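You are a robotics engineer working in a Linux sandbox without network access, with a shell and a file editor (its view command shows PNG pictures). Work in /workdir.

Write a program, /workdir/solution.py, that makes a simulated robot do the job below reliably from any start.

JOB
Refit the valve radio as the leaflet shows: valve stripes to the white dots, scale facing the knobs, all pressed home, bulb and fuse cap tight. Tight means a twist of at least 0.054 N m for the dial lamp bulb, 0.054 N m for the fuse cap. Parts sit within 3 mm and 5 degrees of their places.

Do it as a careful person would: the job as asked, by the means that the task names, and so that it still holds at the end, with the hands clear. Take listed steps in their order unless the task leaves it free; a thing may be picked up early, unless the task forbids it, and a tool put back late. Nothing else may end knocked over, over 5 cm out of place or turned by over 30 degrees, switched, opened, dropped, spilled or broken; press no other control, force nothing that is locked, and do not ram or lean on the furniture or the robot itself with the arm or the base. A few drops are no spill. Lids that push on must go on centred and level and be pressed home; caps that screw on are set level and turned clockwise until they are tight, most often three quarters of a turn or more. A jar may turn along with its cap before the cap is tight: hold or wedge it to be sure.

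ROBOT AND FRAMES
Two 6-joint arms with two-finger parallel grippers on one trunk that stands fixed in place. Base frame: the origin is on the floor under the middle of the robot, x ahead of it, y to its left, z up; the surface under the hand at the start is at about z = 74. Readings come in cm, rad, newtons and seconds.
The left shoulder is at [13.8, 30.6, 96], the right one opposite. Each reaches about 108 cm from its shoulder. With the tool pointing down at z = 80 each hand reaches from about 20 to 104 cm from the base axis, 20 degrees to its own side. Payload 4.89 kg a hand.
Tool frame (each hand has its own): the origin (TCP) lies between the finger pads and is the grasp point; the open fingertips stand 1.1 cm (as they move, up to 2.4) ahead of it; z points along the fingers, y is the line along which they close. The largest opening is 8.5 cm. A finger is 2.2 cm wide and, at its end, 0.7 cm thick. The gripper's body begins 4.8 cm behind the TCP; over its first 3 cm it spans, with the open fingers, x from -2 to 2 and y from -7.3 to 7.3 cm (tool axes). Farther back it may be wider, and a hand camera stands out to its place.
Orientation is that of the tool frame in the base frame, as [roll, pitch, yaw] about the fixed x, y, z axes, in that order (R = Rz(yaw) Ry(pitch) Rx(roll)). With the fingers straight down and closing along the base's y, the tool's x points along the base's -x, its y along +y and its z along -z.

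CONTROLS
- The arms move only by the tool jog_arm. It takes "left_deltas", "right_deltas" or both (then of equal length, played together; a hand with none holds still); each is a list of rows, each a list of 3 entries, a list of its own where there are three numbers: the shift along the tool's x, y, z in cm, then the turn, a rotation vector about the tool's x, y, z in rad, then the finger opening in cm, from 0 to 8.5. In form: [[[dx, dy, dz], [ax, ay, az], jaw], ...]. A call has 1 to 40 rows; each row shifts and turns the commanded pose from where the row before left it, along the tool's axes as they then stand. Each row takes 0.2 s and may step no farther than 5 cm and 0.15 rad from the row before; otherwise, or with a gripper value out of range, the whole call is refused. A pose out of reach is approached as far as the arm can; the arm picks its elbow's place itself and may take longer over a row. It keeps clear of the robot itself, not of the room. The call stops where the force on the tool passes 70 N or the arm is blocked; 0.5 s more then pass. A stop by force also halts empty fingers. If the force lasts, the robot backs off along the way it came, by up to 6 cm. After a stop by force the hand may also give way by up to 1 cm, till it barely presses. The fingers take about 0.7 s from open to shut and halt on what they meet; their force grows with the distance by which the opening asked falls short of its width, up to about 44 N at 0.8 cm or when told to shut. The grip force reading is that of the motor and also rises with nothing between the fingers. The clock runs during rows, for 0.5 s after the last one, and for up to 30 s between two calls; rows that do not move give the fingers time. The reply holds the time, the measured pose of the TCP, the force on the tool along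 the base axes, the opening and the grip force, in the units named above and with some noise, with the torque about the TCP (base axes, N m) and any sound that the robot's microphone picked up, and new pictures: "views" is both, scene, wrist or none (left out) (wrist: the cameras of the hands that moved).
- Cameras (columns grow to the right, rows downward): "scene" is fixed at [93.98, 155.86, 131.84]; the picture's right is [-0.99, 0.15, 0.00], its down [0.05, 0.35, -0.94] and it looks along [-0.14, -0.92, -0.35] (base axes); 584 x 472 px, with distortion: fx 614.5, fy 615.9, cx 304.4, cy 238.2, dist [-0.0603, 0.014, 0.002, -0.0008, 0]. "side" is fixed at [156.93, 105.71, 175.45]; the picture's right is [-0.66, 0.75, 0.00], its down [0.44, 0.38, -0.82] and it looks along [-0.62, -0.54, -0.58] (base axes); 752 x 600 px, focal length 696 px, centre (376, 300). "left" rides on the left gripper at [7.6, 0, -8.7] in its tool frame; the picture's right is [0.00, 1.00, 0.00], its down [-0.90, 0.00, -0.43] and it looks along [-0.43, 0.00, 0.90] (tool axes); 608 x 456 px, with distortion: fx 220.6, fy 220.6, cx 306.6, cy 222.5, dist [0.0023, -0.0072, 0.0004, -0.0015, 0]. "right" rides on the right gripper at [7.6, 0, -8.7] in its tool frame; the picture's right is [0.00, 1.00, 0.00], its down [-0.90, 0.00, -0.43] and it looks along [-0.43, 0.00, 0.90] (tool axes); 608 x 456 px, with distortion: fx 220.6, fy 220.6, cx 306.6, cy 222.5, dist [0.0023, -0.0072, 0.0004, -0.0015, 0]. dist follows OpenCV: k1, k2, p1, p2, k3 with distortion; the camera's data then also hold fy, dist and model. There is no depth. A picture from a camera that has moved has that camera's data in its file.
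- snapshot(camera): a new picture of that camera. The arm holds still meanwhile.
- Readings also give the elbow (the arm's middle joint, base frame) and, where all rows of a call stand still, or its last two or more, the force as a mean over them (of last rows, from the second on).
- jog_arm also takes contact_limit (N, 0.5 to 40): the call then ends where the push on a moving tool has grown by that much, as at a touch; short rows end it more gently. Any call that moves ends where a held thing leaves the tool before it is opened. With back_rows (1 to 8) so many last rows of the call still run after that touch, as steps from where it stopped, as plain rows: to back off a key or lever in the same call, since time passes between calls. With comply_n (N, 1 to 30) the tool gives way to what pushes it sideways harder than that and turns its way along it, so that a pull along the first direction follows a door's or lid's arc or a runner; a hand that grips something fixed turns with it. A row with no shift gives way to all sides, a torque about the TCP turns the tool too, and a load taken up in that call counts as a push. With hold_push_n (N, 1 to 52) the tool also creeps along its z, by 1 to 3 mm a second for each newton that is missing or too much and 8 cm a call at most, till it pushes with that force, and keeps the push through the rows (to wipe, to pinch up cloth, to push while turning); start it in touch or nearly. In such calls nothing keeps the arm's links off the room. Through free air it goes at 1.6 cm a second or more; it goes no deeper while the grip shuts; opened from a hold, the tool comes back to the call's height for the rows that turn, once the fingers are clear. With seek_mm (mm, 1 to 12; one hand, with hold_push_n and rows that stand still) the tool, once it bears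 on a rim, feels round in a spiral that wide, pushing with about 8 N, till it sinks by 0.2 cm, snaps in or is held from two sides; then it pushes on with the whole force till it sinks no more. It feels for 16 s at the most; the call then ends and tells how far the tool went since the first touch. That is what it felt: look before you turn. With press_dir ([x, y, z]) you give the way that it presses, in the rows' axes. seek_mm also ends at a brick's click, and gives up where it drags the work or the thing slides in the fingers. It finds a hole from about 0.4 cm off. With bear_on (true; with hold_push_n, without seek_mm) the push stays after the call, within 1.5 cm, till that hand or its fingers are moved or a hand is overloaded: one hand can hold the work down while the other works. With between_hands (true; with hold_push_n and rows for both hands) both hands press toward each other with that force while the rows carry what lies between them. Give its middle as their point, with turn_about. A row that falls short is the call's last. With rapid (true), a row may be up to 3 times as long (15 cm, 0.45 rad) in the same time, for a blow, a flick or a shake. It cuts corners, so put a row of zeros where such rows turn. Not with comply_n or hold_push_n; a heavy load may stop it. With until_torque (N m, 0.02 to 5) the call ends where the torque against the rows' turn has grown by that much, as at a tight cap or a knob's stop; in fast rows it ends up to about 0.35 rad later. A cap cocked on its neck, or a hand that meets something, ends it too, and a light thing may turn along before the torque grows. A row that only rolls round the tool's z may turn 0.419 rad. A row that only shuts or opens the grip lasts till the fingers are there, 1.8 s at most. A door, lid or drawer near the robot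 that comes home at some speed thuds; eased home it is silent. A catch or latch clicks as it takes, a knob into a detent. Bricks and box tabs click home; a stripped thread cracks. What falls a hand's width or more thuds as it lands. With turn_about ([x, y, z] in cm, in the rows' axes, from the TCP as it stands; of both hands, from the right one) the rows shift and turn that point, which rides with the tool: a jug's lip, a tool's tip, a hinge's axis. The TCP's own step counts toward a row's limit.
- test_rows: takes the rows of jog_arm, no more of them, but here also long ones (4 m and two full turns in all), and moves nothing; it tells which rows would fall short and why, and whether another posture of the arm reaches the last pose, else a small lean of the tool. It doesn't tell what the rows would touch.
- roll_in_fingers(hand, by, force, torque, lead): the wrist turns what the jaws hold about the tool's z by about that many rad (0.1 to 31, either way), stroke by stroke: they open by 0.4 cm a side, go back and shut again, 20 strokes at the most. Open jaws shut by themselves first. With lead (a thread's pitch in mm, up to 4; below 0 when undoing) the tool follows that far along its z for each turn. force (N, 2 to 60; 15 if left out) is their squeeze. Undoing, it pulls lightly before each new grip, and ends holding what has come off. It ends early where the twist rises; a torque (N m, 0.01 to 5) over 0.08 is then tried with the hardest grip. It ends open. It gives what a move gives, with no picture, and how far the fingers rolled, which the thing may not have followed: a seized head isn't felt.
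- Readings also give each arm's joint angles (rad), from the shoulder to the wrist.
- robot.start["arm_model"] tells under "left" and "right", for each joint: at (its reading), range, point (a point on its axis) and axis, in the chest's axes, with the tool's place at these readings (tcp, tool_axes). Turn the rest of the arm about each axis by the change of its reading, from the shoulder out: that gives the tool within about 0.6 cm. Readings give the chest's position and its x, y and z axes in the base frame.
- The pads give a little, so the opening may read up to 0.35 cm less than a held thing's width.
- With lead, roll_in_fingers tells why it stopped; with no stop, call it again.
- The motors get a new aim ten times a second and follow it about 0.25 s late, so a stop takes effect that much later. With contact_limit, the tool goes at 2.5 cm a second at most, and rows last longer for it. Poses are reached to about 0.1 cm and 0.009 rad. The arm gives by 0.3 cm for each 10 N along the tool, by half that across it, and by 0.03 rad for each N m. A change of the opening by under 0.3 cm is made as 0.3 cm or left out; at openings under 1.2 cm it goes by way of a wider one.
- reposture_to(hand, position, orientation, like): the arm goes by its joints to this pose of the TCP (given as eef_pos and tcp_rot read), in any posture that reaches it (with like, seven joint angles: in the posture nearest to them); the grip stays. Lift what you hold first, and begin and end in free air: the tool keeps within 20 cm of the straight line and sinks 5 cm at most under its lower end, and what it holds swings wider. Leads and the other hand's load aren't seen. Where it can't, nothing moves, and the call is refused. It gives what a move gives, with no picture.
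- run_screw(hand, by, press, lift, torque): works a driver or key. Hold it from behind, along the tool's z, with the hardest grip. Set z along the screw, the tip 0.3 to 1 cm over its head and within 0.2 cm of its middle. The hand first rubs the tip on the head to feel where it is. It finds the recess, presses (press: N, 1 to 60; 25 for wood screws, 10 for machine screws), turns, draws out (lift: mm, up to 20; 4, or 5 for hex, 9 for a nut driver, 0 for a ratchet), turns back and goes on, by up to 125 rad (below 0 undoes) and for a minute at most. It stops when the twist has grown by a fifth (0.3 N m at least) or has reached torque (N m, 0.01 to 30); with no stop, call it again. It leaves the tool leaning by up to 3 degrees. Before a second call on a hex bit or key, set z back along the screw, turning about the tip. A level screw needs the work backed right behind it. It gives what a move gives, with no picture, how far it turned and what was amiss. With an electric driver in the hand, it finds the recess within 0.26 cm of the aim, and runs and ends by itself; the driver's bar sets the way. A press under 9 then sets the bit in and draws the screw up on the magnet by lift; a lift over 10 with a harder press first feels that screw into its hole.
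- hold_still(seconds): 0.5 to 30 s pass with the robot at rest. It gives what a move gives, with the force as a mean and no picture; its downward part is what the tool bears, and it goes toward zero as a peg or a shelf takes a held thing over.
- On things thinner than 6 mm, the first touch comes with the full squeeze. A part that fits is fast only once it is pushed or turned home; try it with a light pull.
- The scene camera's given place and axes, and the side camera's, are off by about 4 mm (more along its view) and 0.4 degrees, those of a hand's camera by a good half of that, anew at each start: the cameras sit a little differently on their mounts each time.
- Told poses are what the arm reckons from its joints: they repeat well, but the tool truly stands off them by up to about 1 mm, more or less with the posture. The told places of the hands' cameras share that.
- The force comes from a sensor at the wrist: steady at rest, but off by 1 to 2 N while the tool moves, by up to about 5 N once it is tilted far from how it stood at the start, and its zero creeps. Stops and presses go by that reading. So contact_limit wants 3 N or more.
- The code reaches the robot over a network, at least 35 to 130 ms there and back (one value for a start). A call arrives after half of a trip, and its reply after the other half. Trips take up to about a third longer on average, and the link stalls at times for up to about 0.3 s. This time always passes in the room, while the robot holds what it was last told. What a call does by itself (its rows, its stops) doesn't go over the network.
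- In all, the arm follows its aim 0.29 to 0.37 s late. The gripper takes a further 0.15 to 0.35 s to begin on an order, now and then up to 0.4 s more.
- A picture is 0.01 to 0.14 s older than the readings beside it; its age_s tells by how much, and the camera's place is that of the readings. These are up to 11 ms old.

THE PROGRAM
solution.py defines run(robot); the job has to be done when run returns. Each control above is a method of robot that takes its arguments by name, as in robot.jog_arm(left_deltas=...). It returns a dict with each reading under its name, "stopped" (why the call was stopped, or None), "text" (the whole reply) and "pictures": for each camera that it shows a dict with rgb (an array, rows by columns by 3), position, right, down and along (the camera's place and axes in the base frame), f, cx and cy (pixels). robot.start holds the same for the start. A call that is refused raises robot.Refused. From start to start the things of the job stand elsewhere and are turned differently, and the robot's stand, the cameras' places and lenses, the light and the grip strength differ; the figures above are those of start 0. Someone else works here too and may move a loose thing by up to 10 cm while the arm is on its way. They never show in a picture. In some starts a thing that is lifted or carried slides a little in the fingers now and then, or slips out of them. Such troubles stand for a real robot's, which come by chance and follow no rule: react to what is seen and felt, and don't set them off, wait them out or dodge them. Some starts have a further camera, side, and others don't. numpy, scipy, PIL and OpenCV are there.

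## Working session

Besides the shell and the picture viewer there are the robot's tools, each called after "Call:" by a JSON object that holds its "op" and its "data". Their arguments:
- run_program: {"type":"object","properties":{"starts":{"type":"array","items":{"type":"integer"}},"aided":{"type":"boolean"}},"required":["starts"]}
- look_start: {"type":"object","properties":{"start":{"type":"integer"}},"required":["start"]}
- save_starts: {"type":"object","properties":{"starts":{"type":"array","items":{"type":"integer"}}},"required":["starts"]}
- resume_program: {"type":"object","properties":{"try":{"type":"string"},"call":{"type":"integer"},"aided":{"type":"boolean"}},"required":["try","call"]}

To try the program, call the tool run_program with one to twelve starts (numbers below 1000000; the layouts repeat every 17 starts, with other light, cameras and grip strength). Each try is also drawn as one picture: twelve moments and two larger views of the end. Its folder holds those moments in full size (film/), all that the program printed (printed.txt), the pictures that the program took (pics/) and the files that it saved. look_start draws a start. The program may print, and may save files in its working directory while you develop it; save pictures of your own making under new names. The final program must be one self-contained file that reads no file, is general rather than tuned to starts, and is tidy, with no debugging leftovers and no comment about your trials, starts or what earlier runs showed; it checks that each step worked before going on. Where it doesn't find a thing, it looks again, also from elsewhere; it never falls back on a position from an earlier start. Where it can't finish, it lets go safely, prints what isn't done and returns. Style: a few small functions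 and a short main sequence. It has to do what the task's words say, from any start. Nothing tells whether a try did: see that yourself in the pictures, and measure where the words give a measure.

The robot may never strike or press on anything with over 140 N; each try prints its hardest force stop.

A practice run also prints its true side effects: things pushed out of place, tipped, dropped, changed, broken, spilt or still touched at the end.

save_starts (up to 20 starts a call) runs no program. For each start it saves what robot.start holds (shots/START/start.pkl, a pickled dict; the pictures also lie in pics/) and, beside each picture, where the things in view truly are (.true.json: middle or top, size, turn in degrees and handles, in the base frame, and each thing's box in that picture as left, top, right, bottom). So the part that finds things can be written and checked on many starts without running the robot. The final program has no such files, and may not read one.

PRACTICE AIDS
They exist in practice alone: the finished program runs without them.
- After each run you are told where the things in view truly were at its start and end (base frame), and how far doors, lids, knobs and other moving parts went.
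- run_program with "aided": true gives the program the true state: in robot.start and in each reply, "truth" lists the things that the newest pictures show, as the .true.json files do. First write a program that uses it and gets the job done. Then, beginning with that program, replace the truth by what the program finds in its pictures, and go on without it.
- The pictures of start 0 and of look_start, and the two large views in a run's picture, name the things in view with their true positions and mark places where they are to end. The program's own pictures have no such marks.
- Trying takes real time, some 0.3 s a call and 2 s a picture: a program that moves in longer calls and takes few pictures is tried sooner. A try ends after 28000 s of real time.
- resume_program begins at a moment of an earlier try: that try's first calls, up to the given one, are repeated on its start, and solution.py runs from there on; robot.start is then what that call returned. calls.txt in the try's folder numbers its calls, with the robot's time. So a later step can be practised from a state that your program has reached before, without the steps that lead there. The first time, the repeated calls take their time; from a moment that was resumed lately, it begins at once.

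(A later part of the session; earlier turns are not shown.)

```bash
cd /workdir; wc -l src/*.py; cat mk.sh
```

```text
    80 src/10_geometry.py
    57 src/20_kinematics.py
    88 src/25_hand.py
   133 src/30_pictures.py
   144 src/35_models.py
   141 src/40_fitting.py
   176 src/45_finding.py
   134 src/50_solids.py
   151 src/55_planning.py
   177 src/60_bench.py
   172 src/65_looking.py
   416 src/70_handling.py
   131 src/80_main.py
  2000 total
#!/bin/bash
# ./mk.sh [options as python dict]  -> debug build;  ./mk.sh final -> clean build
if [ "$1" == "final" ]; then cat src/[0-8]*.py > solution.py; else
(cat src/[0-8]*.py; echo; echo; echo "OPT=dict($1)"; cat dbg.py $EXTRA) > solution.py; fi
python -c "import ast;ast.parse(open('solution.py').read())"
```

```bash
cd /workdir; cat src/10*.py src/20*.py src/25*.py
```

```text
"""Refits the valve radio in the order of its leaflet. Lengths are in cm, poses are 4 x 4 matrices."""
import contextlib
import functools
import itertools
from dataclasses import dataclass, replace

import cv2
import numpy as np
from scipy.optimize import least_squares, minimize
from scipy.spatial.transform import Rotation

X, Y, Z = np.eye(3)
TABLE_Z, TRAY_Z, RACK_Z, DECK_Z = 74.0, 76.2, 76.4, 78.6
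TALL = 85.8  # no loose part in the rack reaches higher


class Trouble(Exception):
    """A step did not work out; the text tells how."""


# ---------------------------------------------------------------- poses

def unit(v):
    return np.asarray(v, float) / np.linalg.norm(v, axis=-1, keepdims=True)


def pose(position=(0, 0, 0), rotation=np.eye(3)):
    T = np.eye(4)
    T[:3, :3], T[:3, 3] = rotation, position
    return T


def shift(x=0.0, y=0.0, z=0.0):
    return pose((x, y, z))


def turn(vector):
    return pose(rotation=Rotation.from_rotvec(vector).as_matrix())


def flat(x, y, z, yaw):
    return shift(x, y, z) @ turn(Z * yaw)


def aimed(position, z_axis, x_hint):
    """The pose with this z axis whose x axis is nearest to the hint."""
    z = unit(z_axis)
    y = unit(np.cross(z, x_hint))
    return pose(position, np.c_[np.cross(y, z), y, z])


def inverse(T):
    return np.linalg.inv(T)


def apply(T, points):
    return np.asarray(points, float) @ T[:3, :3].T + T[:3, 3]


def rotvec(T):
    return Rotation.from_matrix(T[:3, :3]).as_rotvec()


def gap(A, B):
    """Distance and angle between two poses."""
    return np.linalg.norm(A[:3, 3] - B[:3, 3]), np.linalg.norm(rotvec(inverse(A) @ B))


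def compass(count):
    return np.arange(count) * 2 * np.pi / count


def heading(angle):
    return np.array([np.cos(angle), np.sin(angle), 0.0])


def yaw_of(T):
    return np.arctan2(T[1, 0], T[0, 0])


# ---------------------------------------------------------------- arm kinematics

UPPER_ARM, FOREARM, SIDE_STEP, WRIST, HAND = 42.5, 39.2, 13.4, 10.0, 24.2
ROLL_LIMIT = 3.0


def shoulder(side):
    """side is +1 for the left arm and -1 for the right one."""
    return np.array([6.0, 42.0 * side, 96.0])


def dot(a, b):
    return (a * b).sum(-1)


def arm_plane(azimuth):
    zero = np.zeros_like(azimuth)
    return np.stack([np.cos(azimuth), np.sin(azimuth), zero], -1), np.stack([-np.sin(azimuth), np.cos(azimuth), zero], -1)


def forward(side, joints):
    """Tool poses for rows of six joint angles, and the points elbow, forearm end, first and second wrist."""
    pan, lift, bend, pitch, swing, roll = np.asarray(joints).T[:, :, None]
    out, across = arm_plane(-side * pan[:, 0])
    elbow = shoulder(side) + UPPER_ARM * (np.sin(lift) * out + np.cos(lift) * Z)
    end = elbow + FOREARM * (np.sin(lift + bend) * out + np.cos(lift + bend) * Z)
    lean = pitch - lift - bend
    link = np.cos(lean) * out + np.sin(lean) * Z
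    z = (np.sin(lean) * out - np.cos(lean) * Z) * np.sin(swing) - side * across * np.cos(swing)
    x = -link * np.cos(roll) + side * np.cross(z, link) * np.sin(roll)
    first = end - side * SIDE_STEP * across
    second = first + WRIST * link
    tools = np.tile(np.eye(4), (len(z), 1, 1))
    tools[:, :3] = np.stack([x, np.cross(z, x), z, second + HAND * z], -1)
    return tools, (elbow, end, first, second)


def backward(side, tools):
    """Joint angles (elbow up) for a stack of tool poses, and whether each pose is within reach."""
    x, z = tools[:, :3, 0], tools[:, :3, 2]
    wrist = tools[:, :3, 3] - HAND * z - shoulder(side)
    radius = np.maximum(np.hypot(wrist[:, 0], wrist[:, 1]), SIDE_STEP)
    azimuth = np.arctan2(wrist[:, 1], wrist[:, 0]) + side * np.arcsin(SIDE_STEP / radius)
    out, across = arm_plane(azimuth)
    swing = np.arccos(np.clip(-side * dot(z, across), -1, 1))
    lean = np.arctan2(dot(z, out), -z[:, 2])
    link = np.cos(lean)[:, None] * out + np.sin(lean)[:, None] * Z
    u, v = dot(wrist - WRIST * link, out), (wrist - WRIST * link)[:, 2]
    cosine = (u * u + v * v - UPPER_ARM ** 2 - FOREARM ** 2) / (2 * UPPER_ARM * FOREARM)
    bend = np.arccos(np.clip(cosine, -1, 1))
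    lift = np.arctan2(u, v) - np.arctan2(FOREARM * np.sin(bend), UPPER_ARM + FOREARM * np.cos(bend))
    roll = np.arctan2(side * dot(np.cross(link, x), z), -dot(link, x))
    joints = np.stack([-side * azimuth, lift, bend, lean + lift + bend, swing, roll], -1)
    unfolded = (bend < 2.7) & (joints[:, 3] < 3.95) & (radius > 25)
    return joints, unfolded & (bend > 0.1) & (abs(roll) < ROLL_LIMIT) & (np.sin(swing) > 0.25)


# ---------------------------------------------------------------- moving one hand

def between(A, B, step=4.5, angle=0.14):
    """Poses on the straight way from A (left out) to B."""
    distance, turned = gap(A, B)
    count = int(max(1, np.ceil(distance / step), np.ceil(turned / angle)))
    rotation = rotvec(inverse(A) @ B)
    return [pose(A[:3, 3] + (B - A)[:3, 3] * k, (A @ turn(rotation * k))[:3, :3]) for k in np.arange(1, count + 1) / count]


class Hand:
    def __init__(self, robot, name):
        self.robot, self.name, self.side = robot, name, 1 if name == "left" else -1
        self.mount, self.grey = np.eye(4), None
        self.snaps = 0
        self.read(robot.start)
        self.jaw, self.zero = self.opening, (self.force, self.torque)

    def read(self, reply):
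        self.reply, self.stopped = reply, reply.get("stopped") or "out of reach" * ("out of reach" in reply["text"])
        self.snaps += "snap" in "".join(line for line in reply["text"].splitlines() if line.startswith("heard"))
        reading = lambda key: np.array(reply[f"{self.name}_{key}"], float)
        self.tool = pose(reading("eef_pos"), Rotation.from_euler("xyz", reading("tcp_rot")).as_matrix())
        self.opening, self.squeeze = float(reading("opening")), float(reading("grasp_force"))
        self.force, self.torque = reading("wrist_force"), reading("torque")

    def order(self, control, **arguments):
        try:
            self.read(getattr(self.robot, control)(**arguments))
        except self.robot.Refused as refusal:
            raise Trouble(f"the robot refused a move ({refusal})") from refusal
        if "leant on" in self.reply["text"]:
            self.read(self.robot.jog_arm(**{f"{self.name}_deltas": self.rows([shift(z=1.5) @ self.tool])}))
            raise Trouble("the arm touched something")

    def rows(self, poses):
        steps = [inverse(A) @ B for A, B in zip([self.tool] + poses, poses)]
        return [[step[:3, 3].tolist(), rotvec(step).tolist(), min(float(self.jaw), 8.5)] for step in steps]

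    def play(self, poses, **options):
        """Runs the tool through the poses; tells whether it got through without a stop."""
        poses = [T for A, B in zip([self.tool] + poses, poses) for T in between(A, B, 4.9, 0.148)]
        rows = self.rows(poses)
        for first in range(0, len(rows), 40):
            self.order("jog_arm", **{f"{self.name}_deltas": rows[first:first + 40]}, **options)
            if self.stopped:
                return False
        return True

    def line(self, goal, step=4.5, rest=0, **options):
        return self.play(between(self.tool, goal, step) + [goal] * rest, **options)

    def settle(self, goal):
        """Takes out what is left of the way to the goal."""
        for _ in range(3):
            distance, angle = gap(self.tool, goal)
            if distance < 0.06 and angle < 0.004:
                break
            self.line(pose(0.75 * goal[:3, 3] + 0.25 * self.tool[:3, 3], goal[:3, :3]), rest=1)

    def grip(self, jaw):
        self.jaw = max(jaw, 0.0)
        self.play([self.tool])

    def roll(self, angle):
        """One stroke of a screwing turn; gives how far the fingers got."""
        self.order("roll_in_fingers", hand=self.name, by=angle, force=20, torque=0.07, lead=2)
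        return self.reply["fingers rolled"]

    def tare(self):
        """Takes the readings at rest as those of a tool that touches nothing."""
        self.order("hold_still", seconds=0.5)
        self.zero = self.force, self.torque

    def bear(self, poses, force, **options):
        """Runs through the poses while pushing straight down."""
        return self.play(poses, hold_push_n=max(1.0, force + self.zero[0][2]), press_dir=(-self.tool[2, :3]).tolist(), **options)

    def seek(self):
        """Feels round for a hole under the held part; gives how far the tool sank after its first touch."""
        self.bear([self.tool] * 3, 10, seek_mm=4)
        return -self.reply.get(f"the {self.name} tool went since the first touch", (0, 0, 0))[2]

    def look(self):
        picture = self.robot.snapshot(camera=self.name)["pictures"][self.name]
        return View(picture, self, self.tool, self.opening)
```

```bash
cd /workdir; cat src/30*.py src/35*.py src/40*.py
```

```text
# ---------------------------------------------------------------- pictures

CAMERA = pose((7.6, 0, -8.7), [[0, -0.902, -0.431], [1, 0, 0], [0, -0.431, 0.902]])


def fingertip(opening):
    """How far the fingertips stand ahead of the TCP."""
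    return np.sqrt(5.75 ** 2 - (opening / 2 - 0.57) ** 2) - 3.3


def corners(x, y, z):
    return np.array(list(itertools.product(x, y, z)), float)


def gripper_pieces(opening):
    """The gripper as convex pieces in the tool frame, slightly too large."""
    y, tip = opening / 2, fingertip(opening)
    pad = np.r_[corners((-1.2, 1.2), (y - 0.1, y + 0.95), (tip - 3.9, tip + 0.1)), corners((-1.0, 1.0), (y + 1.6,), (tip - 0.8, tip - 3.9))]
    link = np.r_[corners((-1.5, 1.5), (y, y + 1.5), (tip - 3.3,)), corners((-1.5, 1.5), (y + 3.4,), (tip - 4.6,)),
                 corners((-2.1, 2.1), (y - 0.2,), (tip - 4.0,)), corners((-2.1, 2.1), (0.5, 7.2), (-7.5, -9.0))]
    palm = corners((-3.3, 3.3), (-3.5, 3.5), (-6.0, -9.0))
    return [pad, link, pad * [1, -1, 1], link * [1, -1, 1], palm]


class View:
    """A picture freed of distortion. The hand that took it lends its mount correction and white balance."""

    def __init__(self, picture, hand, tool, opening):
        self.hand, self.tool, self.opening = hand, tool, opening
        self.told = pose(picture["position"], np.c_[picture["right"], picture["down"], picture["along"]])
        self.focal = np.array([picture["f"], picture.get("fy", picture["f"])])
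        self.centre = np.array([picture["cx"], picture["cy"]])
        K = np.array([[self.focal[0], 0, self.centre[0]], [0, self.focal[1], self.centre[1]], [0, 0, 1]])
        raw = np.asarray(picture["rgb"], np.float32)
        maps = cv2.initUndistortRectifyMap(K, np.asarray(picture.get("dist", np.zeros(5)), float), None, K,
                                           raw.shape[1::-1], cv2.CV_32FC1)
        self.rgb = cv2.remap(raw, *maps, cv2.INTER_CUBIC, borderMode=cv2.BORDER_REPLICATE)
        self.rgb = cv2.GaussianBlur(self.rgb, (0, 0), 0.55).clip(0, 255)
        self.hidden = np.ones(raw.shape[:2], np.uint8)
        self.hidden[4:-4, 4:-4] = 0
        for piece in gripper_pieces(opening):
            fill(self.hidden, self.project(apply(tool, piece)), 1)

    @property
    def camera(self):
        return self.told @ self.hand.mount

    def project(self, points):
        camera = self.camera
        local = (points - camera[:3, 3]) @ camera[:3, :3]
        return local[..., :2] / np.maximum(local[..., 2:], 0.3) * self.focal + self.centre

    def on_level(self, pixels, z):
        """Where the rays of these pixels meet the level z."""
        camera = self.camera
        rays = np.c_[(np.asarray(pixels) - self.centre) / self.focal, np.ones(len(pixels))] @ camera[:3, :3].T
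        return camera[:3, 3] + rays * ((z - camera[2, 3]) / np.minimum(rays[:, 2:], -1e-3))

    def shows(self, pixels):
        return sample(self.hidden, pixels, outside=1) == 0

    def tones(self, pixels):
        """Log brightness, redness and yellowness at these pixels, all zero for the bench's grey."""
        logs = np.log((sample(self.rgb, pixels) / self.hand.grey + 0.12) / 1.12)
        return logs @ np.float32([[1 / 3, 1, 0.5], [1 / 3, -1, 0.5], [1 / 3, 0, -1]])


def fill(image, pixels, value):
    hull = cv2.convexHull(np.round(np.clip(pixels, -5000, 5000) * 16).astype(np.int32))
    cv2.fillConvexPoly(image, hull, value, shift=4)


def sample(image, pixels, outside=0):
    """The picture's values at any array of pixel positions."""
    rows = np.asarray(pixels, np.float32).reshape(-1, 2)
    padded = np.pad(rows, ((0, 256 - len(rows) % 256), (0, 0))).reshape(-1, 256, 2)
    values = cv2.remap(image, padded, None, cv2.INTER_LINEAR, borderValue=(outside,) * 4)
    return values.reshape(-1, *image.shape[2:])[:len(rows)].reshape(pixels.shape[:-1] + image.shape[2:])


def plane_points(frame, xs, ys):
    return frame[:3, 3] + xs[None, :, None] * frame[:3, 0] + ys[:, None, None] * frame[:3, 1]


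def bench_grey(views, points):
    """The median of the nearly colourless among the colours at these points of the table."""
    pixels = np.concatenate([sample(view.rgb, view.project(points))[view.shows(view.project(points))] for view in views]) + 1
    grey = np.median(pixels, 0)
    for width in (0.25, 0.12, 0.06):
        ratio = np.log(pixels / grey)
        grey = np.median(pixels[(np.ptp(ratio, axis=1) < width) & (abs(ratio[:, 1]) < 0.5)], 0)
    return grey


# For each material: the spreads of its redness and yellowness, and a line of its tones from shaded to lit.
COLOURS = {
    "table": ((0.016, 0.02), (-0.55, 0.0, 0.01), (0.15, 0.0, 0.0)),
    "paper": ((0.016, 0.02), (0.15, 0.012, 0.035), (0.6, 0.012, 0.035)),
    "wood": ((0.03, 0.04), (-0.6, 0.22, 0.42), (0.4, 0.18, 0.39)),
    "black": ((0.035, 0.045), (-1.7, 0.05, 0.08), (-0.6, 0.01, -0.02)),
    "dusk": ((0.045, 0.09), (-1.8, 0.22, 0.44), (-1.0, 0.18, 0.33)),
    "grey": ((0.016, 0.018), (-0.3, -0.023, -0.055), (0.25, -0.033, -0.072)),
    "silver": ((0.02, 0.025), (0.35, -0.016, -0.04), (0.7, -0.02, -0.065), (0.95, -0.055, -0.14)),
    "brass": ((0.02, 0.04), (-0.2, 0.07, 0.26), (0.6, 0.04, 0.15)),
    "ochre": ((0.025, 0.07), (-0.5, 0.17, 0.65), (0.3, 0.14, 0.58)),
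    "brown": ((0.045, 0.06), (-1.05, 0.35, 0.58), (-0.8, 0.32, 0.34), (-0.15, 0.14, 0.08)),
    "red": ((0.1, 0.09), (-0.9, 0.97, 0.61), (-0.45, 0.98, 0.57), (0.0, 0.65, 0.33)),
    "gold": ((0.03, 0.11), (-0.9, 0.21, 0.98), (0.3, 0.17, 0.93)),
    "amber": ((0.035, 0.2), (-0.5, 0.31, 1.0), (0.35, 0.26, 0.85)),
    "blue": ((0.06, 0.07), (-1.05, -0.04, -0.24), (-0.4, -0.38, -0.7), (0.2, -0.2, -0.45)),
    "green": ((0.08, 0.05), (-1.2, -0.32, 0.32), (-0.5, -0.5, 0.09), (0.3, -0.2, 0.0)),
}


def colour_odds(tones):
    """For each tone, the odds of the materials in COLOURS (last axis)."""
    likeness = []
    for spread, *line in COLOURS.values():
        scale, misses = np.float32([0.15, *spread]), []
        for start, end in zip(np.float32(line), np.float32(line[1:])):
            span, offset = (end - start) / scale, (tones - start) / scale
            miss = offset - np.clip(offset @ span / (span @ span), 0, 1)[..., None] * span
            misses.append(np.einsum("...i,...i", miss, miss))
        likeness.append((1 + np.min(misses, 0) / 6) ** -4)
    likeness = np.stack(likeness, -1)
    return likeness / (likeness.sum(-1, keepdims=True) + 0.01)


def odds_of(odds, materials):
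    """The odds of any of the materials that the text names."""
    return sum(odds[..., list(COLOURS).index(name)].astype(np.float32) for name in materials.split())


# ---------------------------------------------------------------- shapes

def lathe(profile, x=0.0, y=0.0, sides=32):
    """The corners of a round convex piece, from its (z, radius) profile."""
    return np.array([(x + r * np.cos(a), y + r * np.sin(a), z) for z, r in profile for a in compass(sides)])


def faces(x, y, z, bevel=0.0):
    """A block as six pieces, so that its inner edges count too."""
    spans = [(low + bevel, high - bevel) for low, high in (x, y, z)]
    return [corners(*spans[:axis], (end,), *spans[axis + 1:]) for axis in range(3) for end in (x, y, z)[axis]]


def patch(x, y, width, depth):
    return corners((x - width / 2, x + width / 2), (y - depth / 2, y + depth / 2), (0,))


def disc(x, y, radius):
    return lathe([(0, radius)], x, y)


def area(x, y, width, depth, step=0.25):
    """Points that fill a rectangle."""
    spread = lambda middle, size: middle + np.linspace(-size / 2, size / 2, int(size / step) + 2)
    return corners(spread(x, width), spread(y, depth), (0,))


def border(x, y, width, depth):
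    points = area(x, y, width, depth)
    return points[np.maximum(abs(points[:, 0] - x) / width, abs(points[:, 1] - y) / depth) > 0.499]


def spots(places, radius):
    return np.concatenate([lathe([(0, radius), (0, radius / 2)], x, y, 12) for x, y in places])


def rings(places, radius):
    return np.concatenate([disc(x, y, radius) for x, y in places])


# ---------------------------------------------------------------- the parts

PIN = 1.3


@dataclass(eq=False)
class Kind:
    """A part's shape. Its frame has the origin at the foot and z up its axis; a valve's stripe faces -y."""
    pieces: list
    half: tuple  # half widths along x and y
    bands: tuple  # the sides: (materials, from z, to z)
    top: tuple  # the end: (materials, radius of a ring that has them)
    grip: tuple  # the stretch of the axis that the pads may hold
    symmetry: int = 0  # how many rolls are alike; 0 for any
    pins: tuple = ()
    square: bool = False
    widths: tuple = None  # where the pads hold it, along x, y and z

    def __post_init__(self):
        self.height = max(piece[:, 2].max() for piece in self.pieces)
        self.widths = (*(self.widths or 2 * np.array(self.half)), self.height)


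def pinned(body, pins, **rest):
    return Kind(body + [lathe([(0, 0.07), (0.15, 0.12), (PIN, 0.12)], x, y, 8) for x, y in pins], pins=pins, **rest)


def valve(base, glass, radius, height):
    body = [lathe([(PIN, 1.42), (3.3, 1.42)]),
            lathe([(3.3, radius - 0.1), (3.55, radius), (height - 1.15, radius), (height - 0.4, 0.73 * radius), (height, 0.27)])]
    return pinned(body, ((0, 0.95), (0, -0.65), (0.8, 0), (-0.8, 0)), half=(radius, radius), symmetry=1,
                  bands=((base, PIN, 3.3), (glass, 3.3, height - 0.5)), top=((glass, 0.6),), grip=(1.6, height - 1.15))


BLACK, METAL = "black dusk", "table grey silver paper brass"
KINDS = {
    "mixer": valve(BLACK, "red", 1.32, 7.28),
    "detector": valve(BLACK, "gold", 1.32, 7.28),
    "amplifier": valve(BLACK, "grey", 1.32, 7.28),
    "output": valve("brown", BLACK, 1.47, 8.45),
    "rectifier": valve("brown", METAL, 1.49, 9.08),
    "capacitor": pinned([lathe([(PIN, 1.53), (6.95, 1.53), (7.05, 1.43)])], ((0.6, 0), (-0.6, 0)), half=(1.53, 1.53),
                        bands=(("blue", PIN, 7.05),), top=((METAL, 0.7),), grip=(2.0, 6.9), symmetry=2),
    "coil can": pinned(faces((-1.48, 1.48), (-1.48, 1.48), (PIN, 6.75), 0.1), tuple(itertools.product((0.7, -0.7), repeat=2)),
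                       half=(1.48, 1.48), bands=(("silver grey", PIN, 6.75),), top=(("silver grey", 1.0),), grip=(2.0, 6.7),
                       symmetry=4, square=True),
    "plug": pinned(faces((-1.37, 1.37), (-1.0, 1.0), (PIN, 3.4), 0.1), ((0.45, 0), (-0.45, 0)), half=(1.37, 1.0),
                   bands=(("green", PIN, 3.4),), top=(("green", 0.6),), grip=(1.5, 3.3), symmetry=2, square=True),
    "bulb": Kind([lathe([(0, 0.25), (0.1, 0.36), (0.95, 0.36)]), lathe([(0.95, 0.57), (2.4, 0.65), (2.87, 0.25)])],
                 half=(0.62, 0.62), bands=(("amber", 0.95, 2.7),), top=(("amber", 0.3),), grip=(1.2, 2.5)),
    "aerial": pinned([lathe([(PIN, 0.75), (4.24, 0.75)]), lathe([(4.24, 0.44), (9.6, 0.44)]), lathe([(9.6, 0.52), (10.0, 0.52)])],
                     ((0, 0),), half=(0.75, 0.75), bands=((BLACK + " brown", PIN, 4.24),), top=(), grip=(4.6, 9.4),
                     widths=(1.0, 1.0)),
    "screening can": Kind([lathe([(0, 2.0), (6.34, 2.0), (6.68, 1.71)]), lathe([(6.69, 0.88)])], half=(2.0, 2.0),
                          bands=(), top=((METAL, 1.3), (BLACK, 0.5)), grip=(2.0, 6.3)),
    "knob": Kind([lathe([(0, 1.52), (1.56, 1.52), (1.78, 1.32)]), lathe([(1.79, 0.9)])], half=(1.52, 1.52),
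                 bands=(), top=(("brass", 1.12), ("ochre wood", 0.5)), grip=(0.2, 1.56)),
    "fuse cap": Kind([lathe([(0, 1.11), (2.35, 1.11)]), lathe([(2.36, 1.04)])], half=(1.11, 1.11),
                     bands=((BLACK, 0, 2.35),), top=(("black table grey", 0.6),), grip=(0.5, 2.35)),
    "fuse": Kind([lathe([(0, 0.29), (3.2, 0.29)]), lathe([(3.21, 0.28)])], half=(0.29, 0.29),
                 bands=(), top=(), grip=(0.5, 3.2)),
    "scale": Kind(faces((-9.9, 9.9), (-0.2, 0.2), (0, 10.0)), half=(9.9, 0.2), bands=(), top=(), grip=(5.0, 10.0),
                  symmetry=1, square=True),
}

# The deck's frame: x along the valve row toward the mixer, y from the knobs to the scale, z = 0 on the deck.
VALVE_X = {"rectifier": -13.0, "output": -6.5, "detector": 0.0, "amplifier": 6.5, "mixer": 13.0}
VALVE_Y = -1.25
PLATES = [(-4.8, 5.2), (2.5, 5.2), (9.0, 5.2)]
FUSE_HOLDER, LAMP_HOLDER, SHAFTS = (-14.0, -8.0), (15.0, 5.2), [(0.0, -8.2), (6.5, -8.2), (13.0, -8.2)]
DECK_MARKS = ([disc(x, VALVE_Y, 1.54) for x in (-13.0, -6.5, 0.0)] + [patch(x, y, 3.4, 3.4) for x, y in PLATES]
              + [patch(-7.5, -8.0, 3.2, 2.4), patch(-15.0, 9.5, 2.2, 2.2)]
              + [patch(x, -4.6, 4.4, 1.0) for x in VALVE_X.values()] + [disc(x, -3.55, 0.22) for x in VALVE_X.values()])
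BROWN_PLACES = PLATES + [(x, VALVE_Y) for x in (-13.0, -6.5, 0.0)] + [(-7.5, -8.0)]
DECK_LOOK = [("brown", DECK_Z, spots(BROWN_PLACES, 1.1), 1.0), ("brown", DECK_Z, rings(BROWN_PLACES, 2.9), -1.0),
             ("red", DECK_Z, area(13, -4.6, 3.6, 0.4), 0.3), ("gold amber ochre", DECK_Z, area(0, -4.6, 3.6, 0.4), 0.3)]

# The rack is the wooden tray with the holes, the tray the one with the scale. Their frames lie in the middle of their tops.
RACK_HOLES = [(x, y) for x in (6.3, 0.0, -6.3) for y in (-3.5, 4.0, 11.5) if (x, y) != (-6.3, 11.5)]
RACK_FLAT = (-3.0, -8.5, 0.0)
AERIAL_HOLE, PLUG_HOLE, BULB_HOLE = (-6.3, 11.5), (2.0, -11.0), (-6.0, -5.0)
KNOB_PLACES = [(-6.0, 5.5), (-0.5, 5.5), (-3.5, 0.25)]
CAN_PLACES, FUSE_PLACE, CAP_PLACE, SCALE_PLACE = [(-6.0, 11.5), (0.0, 11.5)], (-1.0, -5.0), (-3.5, -11.0), (5.2, 0.0)
RACK_MARKS = [disc(x, y, 1.08) for x, y in RACK_HOLES] + [disc(*PLUG_HOLE, 0.72), patch(0, 0, 18, 30) + [0, 0, -0.01]]
TRAY_MARKS = [disc(*BULB_HOLE, 0.5), patch(0, 0, 18, 30)]


def wood_look(z, width, depth):
    return [("wood", z, area(0, 0, width - 1, depth - 1, 0.5), 0.3), ("wood", z, border(0, 0, width - 1.5, depth - 1.5), 0.4),
            ("wood", z, border(0, 0, width + 1.5, depth + 1.5), -0.7)]


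RACK_LOOK = wood_look(RACK_Z, 18, 30) + [("wood", RACK_Z, spots(RACK_HOLES, 0.7), -0.7), ("wood", RACK_Z, rings(RACK_HOLES, 2.4), 0.7)]
TRAY_LOOK = wood_look(TRAY_Z, 18, 30) + [("wood", 78.0, spots(KNOB_PLACES + [CAP_PLACE], 0.9), -0.7),
                                          ("wood", TRAY_Z, area(-3.5, -5, 8, 4), 0.7)]
SPARE_LOOK, SPARE_MARKS = wood_look(TRAY_Z, 15, 28), [patch(0, 0, 15, 28)]

LEAFLET_SHEET = turn(X * np.radians(57))
LEAFLET_MARKS = [apply(LEAFLET_SHEET, patch(0, 15, 42, 30))]
LEAFLET_LOOK = ([("paper", TABLE_Z, area(0, 1.5, 40, 1), 1.0), ("paper", TABLE_Z, area(0, -2, 40, 1), -1.0)]
                + [("paper", TABLE_Z + z, area(side * x, 0.65 * z, 0.5, 1), weight)
                   for z in (0, 8, 16) for side in (1, -1) for x, weight in ((20, 0.15), (23, -0.15))])


# ---------------------------------------------------------------- fitting models to pictures

def in_sight(view, points, solids):
    """Which of the points no solid hides from the camera."""
    runs = np.array([0.7, 1.5, 2.5, 4.0, 6.0, 9.0])[:, None]
    return (distances(solids, points + runs[..., None] * unit(view.camera[:3, 3] - points), 1.0) > 0.04 * runs).all(0)


def outline(view, pieces, T, spacing=2.5):
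    """Model points on the outlines that the view shows, with their outward normals in the picture."""
    cover, eye, found = view.hidden.copy(), apply(inverse(T), view.camera[:3, 3]), []
    for vertices in sorted(pieces, key=lambda piece: np.linalg.norm(piece.mean(0) - eye)):
        pixels = view.project(apply(T, vertices))
        ring = cv2.convexHull(pixels.astype(np.float32), returnPoints=False)[:, 0]
        ring = np.r_[ring, ring[0]]
        sides = np.diff(pixels[ring], axis=0) + 1e-9
        run = np.r_[0, np.cumsum(np.linalg.norm(sides, axis=1))]
        if 6 < run[-1] < 4000:
            at = np.arange(spacing / 2, run[-1], spacing)
            points = np.stack([np.interp(at, run, vertices[ring, axis]) for axis in range(3)], -1)
            normals = unit(sides[np.searchsorted(run, at) - 1][:, ::-1] * [1, -1])
            spots = view.project(apply(T, points))
            free = (sample(cover, spots + 1.5 * normals, 1) == 0) & (sample(cover, spots - 1.5 * normals, 1) == 0)
            found.append((points[free], normals[free]))
        if np.ptp(vertices[:, 2]) > 0 or np.ptp(vertices[:, 0]) < 10:
            fill(cover, pixels, 1)
    return [np.concatenate(column) for column in zip(*found)] if found else (np.zeros((0, 3)), np.zeros((0, 2)))


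def nearest_edges(view, pixels, normals, reach):
    """The edge next to each pixel along its normal, and a weight for its contrast."""
    steps = np.arange(-reach - 1.5, reach + 1.6, 0.5)
    line = pixels[:, None] + steps[None, :, None] * normals[:, None]
    along = (normals[:, ::-1] * [1, -1])[:, None]
    profile = np.sqrt(sum(sample(view.rgb, line + k * along) for k in (-1, 0, 1)) / 3 / view.hand.grey + 0.05)
    slope = np.linalg.norm(profile[:, 3:] - profile[:, :-3], axis=2)
    middle = (steps[3:] + steps[:-3]) / 2
    before, here, after = slope[:, :-2], slope[:, 1:-1], slope[:, 2:]
    merit = np.sqrt(here) * ((here > before) & (here >= after)) * np.exp(-(middle[1:-1] / reach) ** 2)
    pick = np.arange(len(pixels)), merit.argmax(1)
    nudge = 0.25 * (before - after)[pick] / np.minimum((before - 2 * here + after)[pick], -1e-6)
    weight = np.clip((here[pick] - 0.03) / 0.08, 0, 1) * (merit[pick] > 0)
    return pixels + (middle[1:-1][pick[1]] + nudge.clip(-0.5, 0.5))[:, None] * normals, weight


def fit_edges(views, pieces, place, slack, reaches=(6, 4, 2.5, 2), solids=()):
    """Finds the numbers n for which the model at place(n, view) lies on the pictures' edges.

    slack tells how far each number may be from zero. Also gives the share of the outline that met an edge."""
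    numbers, share = np.zeros(len(slack)), 0.0
    for reach in reaches:
        marks = []
        for view in views:
            T = place(numbers, view)
            points, normals = outline(view, pieces, T)
            seen = in_sight(view, apply(T, points), solids) if len(solids) else slice(None)
            points, normals = points[seen], normals[seen]
            if len(points) > 8:
                marks.append((view, points, normals, *nearest_edges(view, view.project(apply(T, points)), normals, reach)))
        if not marks:
            return numbers, 0.0
        weights = np.concatenate([mark[4] for mark in marks])

        def misses(n):
            return np.concatenate([dot(view.project(apply(place(n, view), points)) - edges, normals)
                                   for view, points, normals, edges, _ in marks])

        for _ in range(4):
            miss = misses(numbers)
            slopes = np.stack([misses(numbers + 1e-4 * e) - miss for e in np.eye(len(slack))], 1) / 1e-4
            weighted = slopes.T * weights / (1 + (miss / (0.3 * reach)) ** 2)
            prior = 1 / np.asarray(slack, float) ** 2
            numbers = numbers - np.linalg.solve(weighted @ slopes + np.diag(prior), weighted @ miss + prior * numbers)
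        share = np.mean((abs(misses(numbers)) < 1.0) & (weights > 0.2))
    return numbers, share


def edge_support(view, pieces, T):
    """How much of the outline, above all of its stretches that run across the picture, lies on edges."""
    points, normals = outline(view, pieces, T, 1.5)
    if not len(points):
        return 0.0
    pixels = view.project(apply(T, points))
    edges, weights = nearest_edges(view, pixels, normals, 2)
    return np.average(weights * np.exp(-(dot(edges - pixels, normals) / 1.3) ** 2), weights=normals[:, 1] ** 2 + 1e-3)


def nudged(T, n):
    """T moved on its level by n = (x, y, yaw)."""
    return shift(*T[:3, 3]) @ flat(n[0], n[1], 0, n[2]) @ pose(rotation=T[:3, :3])


def fit_flat(views, pieces, T, reaches=(6, 4, 2.5, 2), solids=(), slack=(1.0, 1.0, 0.3)):
    """Refines the pose of a thing that rests on a level surface."""
    n, share = fit_edges(views, pieces, lambda n, view: nudged(T, n), slack, reaches, solids)
    return nudged(T, n), share


class Chart:
    """The odds of the materials on level planes round a place, merged from several views."""

    def __init__(self, views, middle, reach, cell=0.25):
        self.views, self.cell, self.levels = views, cell, {}
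        self.xs, self.ys = (middle[axis] + np.arange(-reach, reach, cell) for axis in range(2))

    def odds(self, z, colour):
        z = round(z, 1)
        if z not in self.levels:
            points = plane_points(shift(z=z), self.xs, self.ys).astype(np.float32)
            total, weights = np.zeros(points.shape[:2] + (len(COLOURS),), np.float32), np.full(points.shape[:2], 1e-3, np.float32)
            for view in self.views:
                rays, pixels = view.camera[:3, 3] - points, view.project(points)
                weight = (rays[..., 2] ** 2 / dot(rays, rays)) ** 4 * (30 / rays[..., 2]) ** 2
                seen = view.shows(pixels) & (weight > 0.003)
                if seen.any():
                    total[seen] += colour_odds(view.tones(pixels[seen])) * weight[seen, None]
                    weights[seen] += weight[seen]
            self.levels[z] = (total / weights[..., None]).astype(np.float16)
        return odds_of(self.levels[z], colour)

    def match(self, look, yaws, count=1, apart=3.0, allowed=True):
        """The best (score, x, y, yaw) for a look: a list of (colour, level, points, weight)."""
        radius = int(max(np.linalg.norm(term[2], axis=1).max() for term in look) / self.cell) + 2
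        maps = {term[:2]: self.odds(term[1], term[0]) for term in look}
        scores = []
        for yaw in yaws:
            kernels = {key: np.zeros((2 * radius + 1,) * 2, np.float32) for key in maps}
            for colour, z, points, weight in look:
                column, row = np.round(apply(turn(Z * yaw), points)[:, :2] / self.cell + radius).astype(int).T
                np.add.at(kernels[colour, z], (row, column), weight / len(points))
            scores.append(sum(cv2.filter2D(maps[key], -1, kernels[key], borderType=cv2.BORDER_CONSTANT) for key in maps))
        best, best_yaw = np.max(scores, 0), np.asarray(yaws)[np.argmax(scores, 0)]
        best[~np.broadcast_to(allowed, best.shape)] = -1
        found = []
        for _ in range(count):
            row, column = np.unravel_index(best.argmax(), best.shape)
            found.append((best[row, column], self.xs[column], self.ys[row], best_yaw[row, column]))
            best[np.hypot(*np.meshgrid(self.xs - self.xs[column], self.ys - self.ys[row])) < apart] = -1
        return found
```

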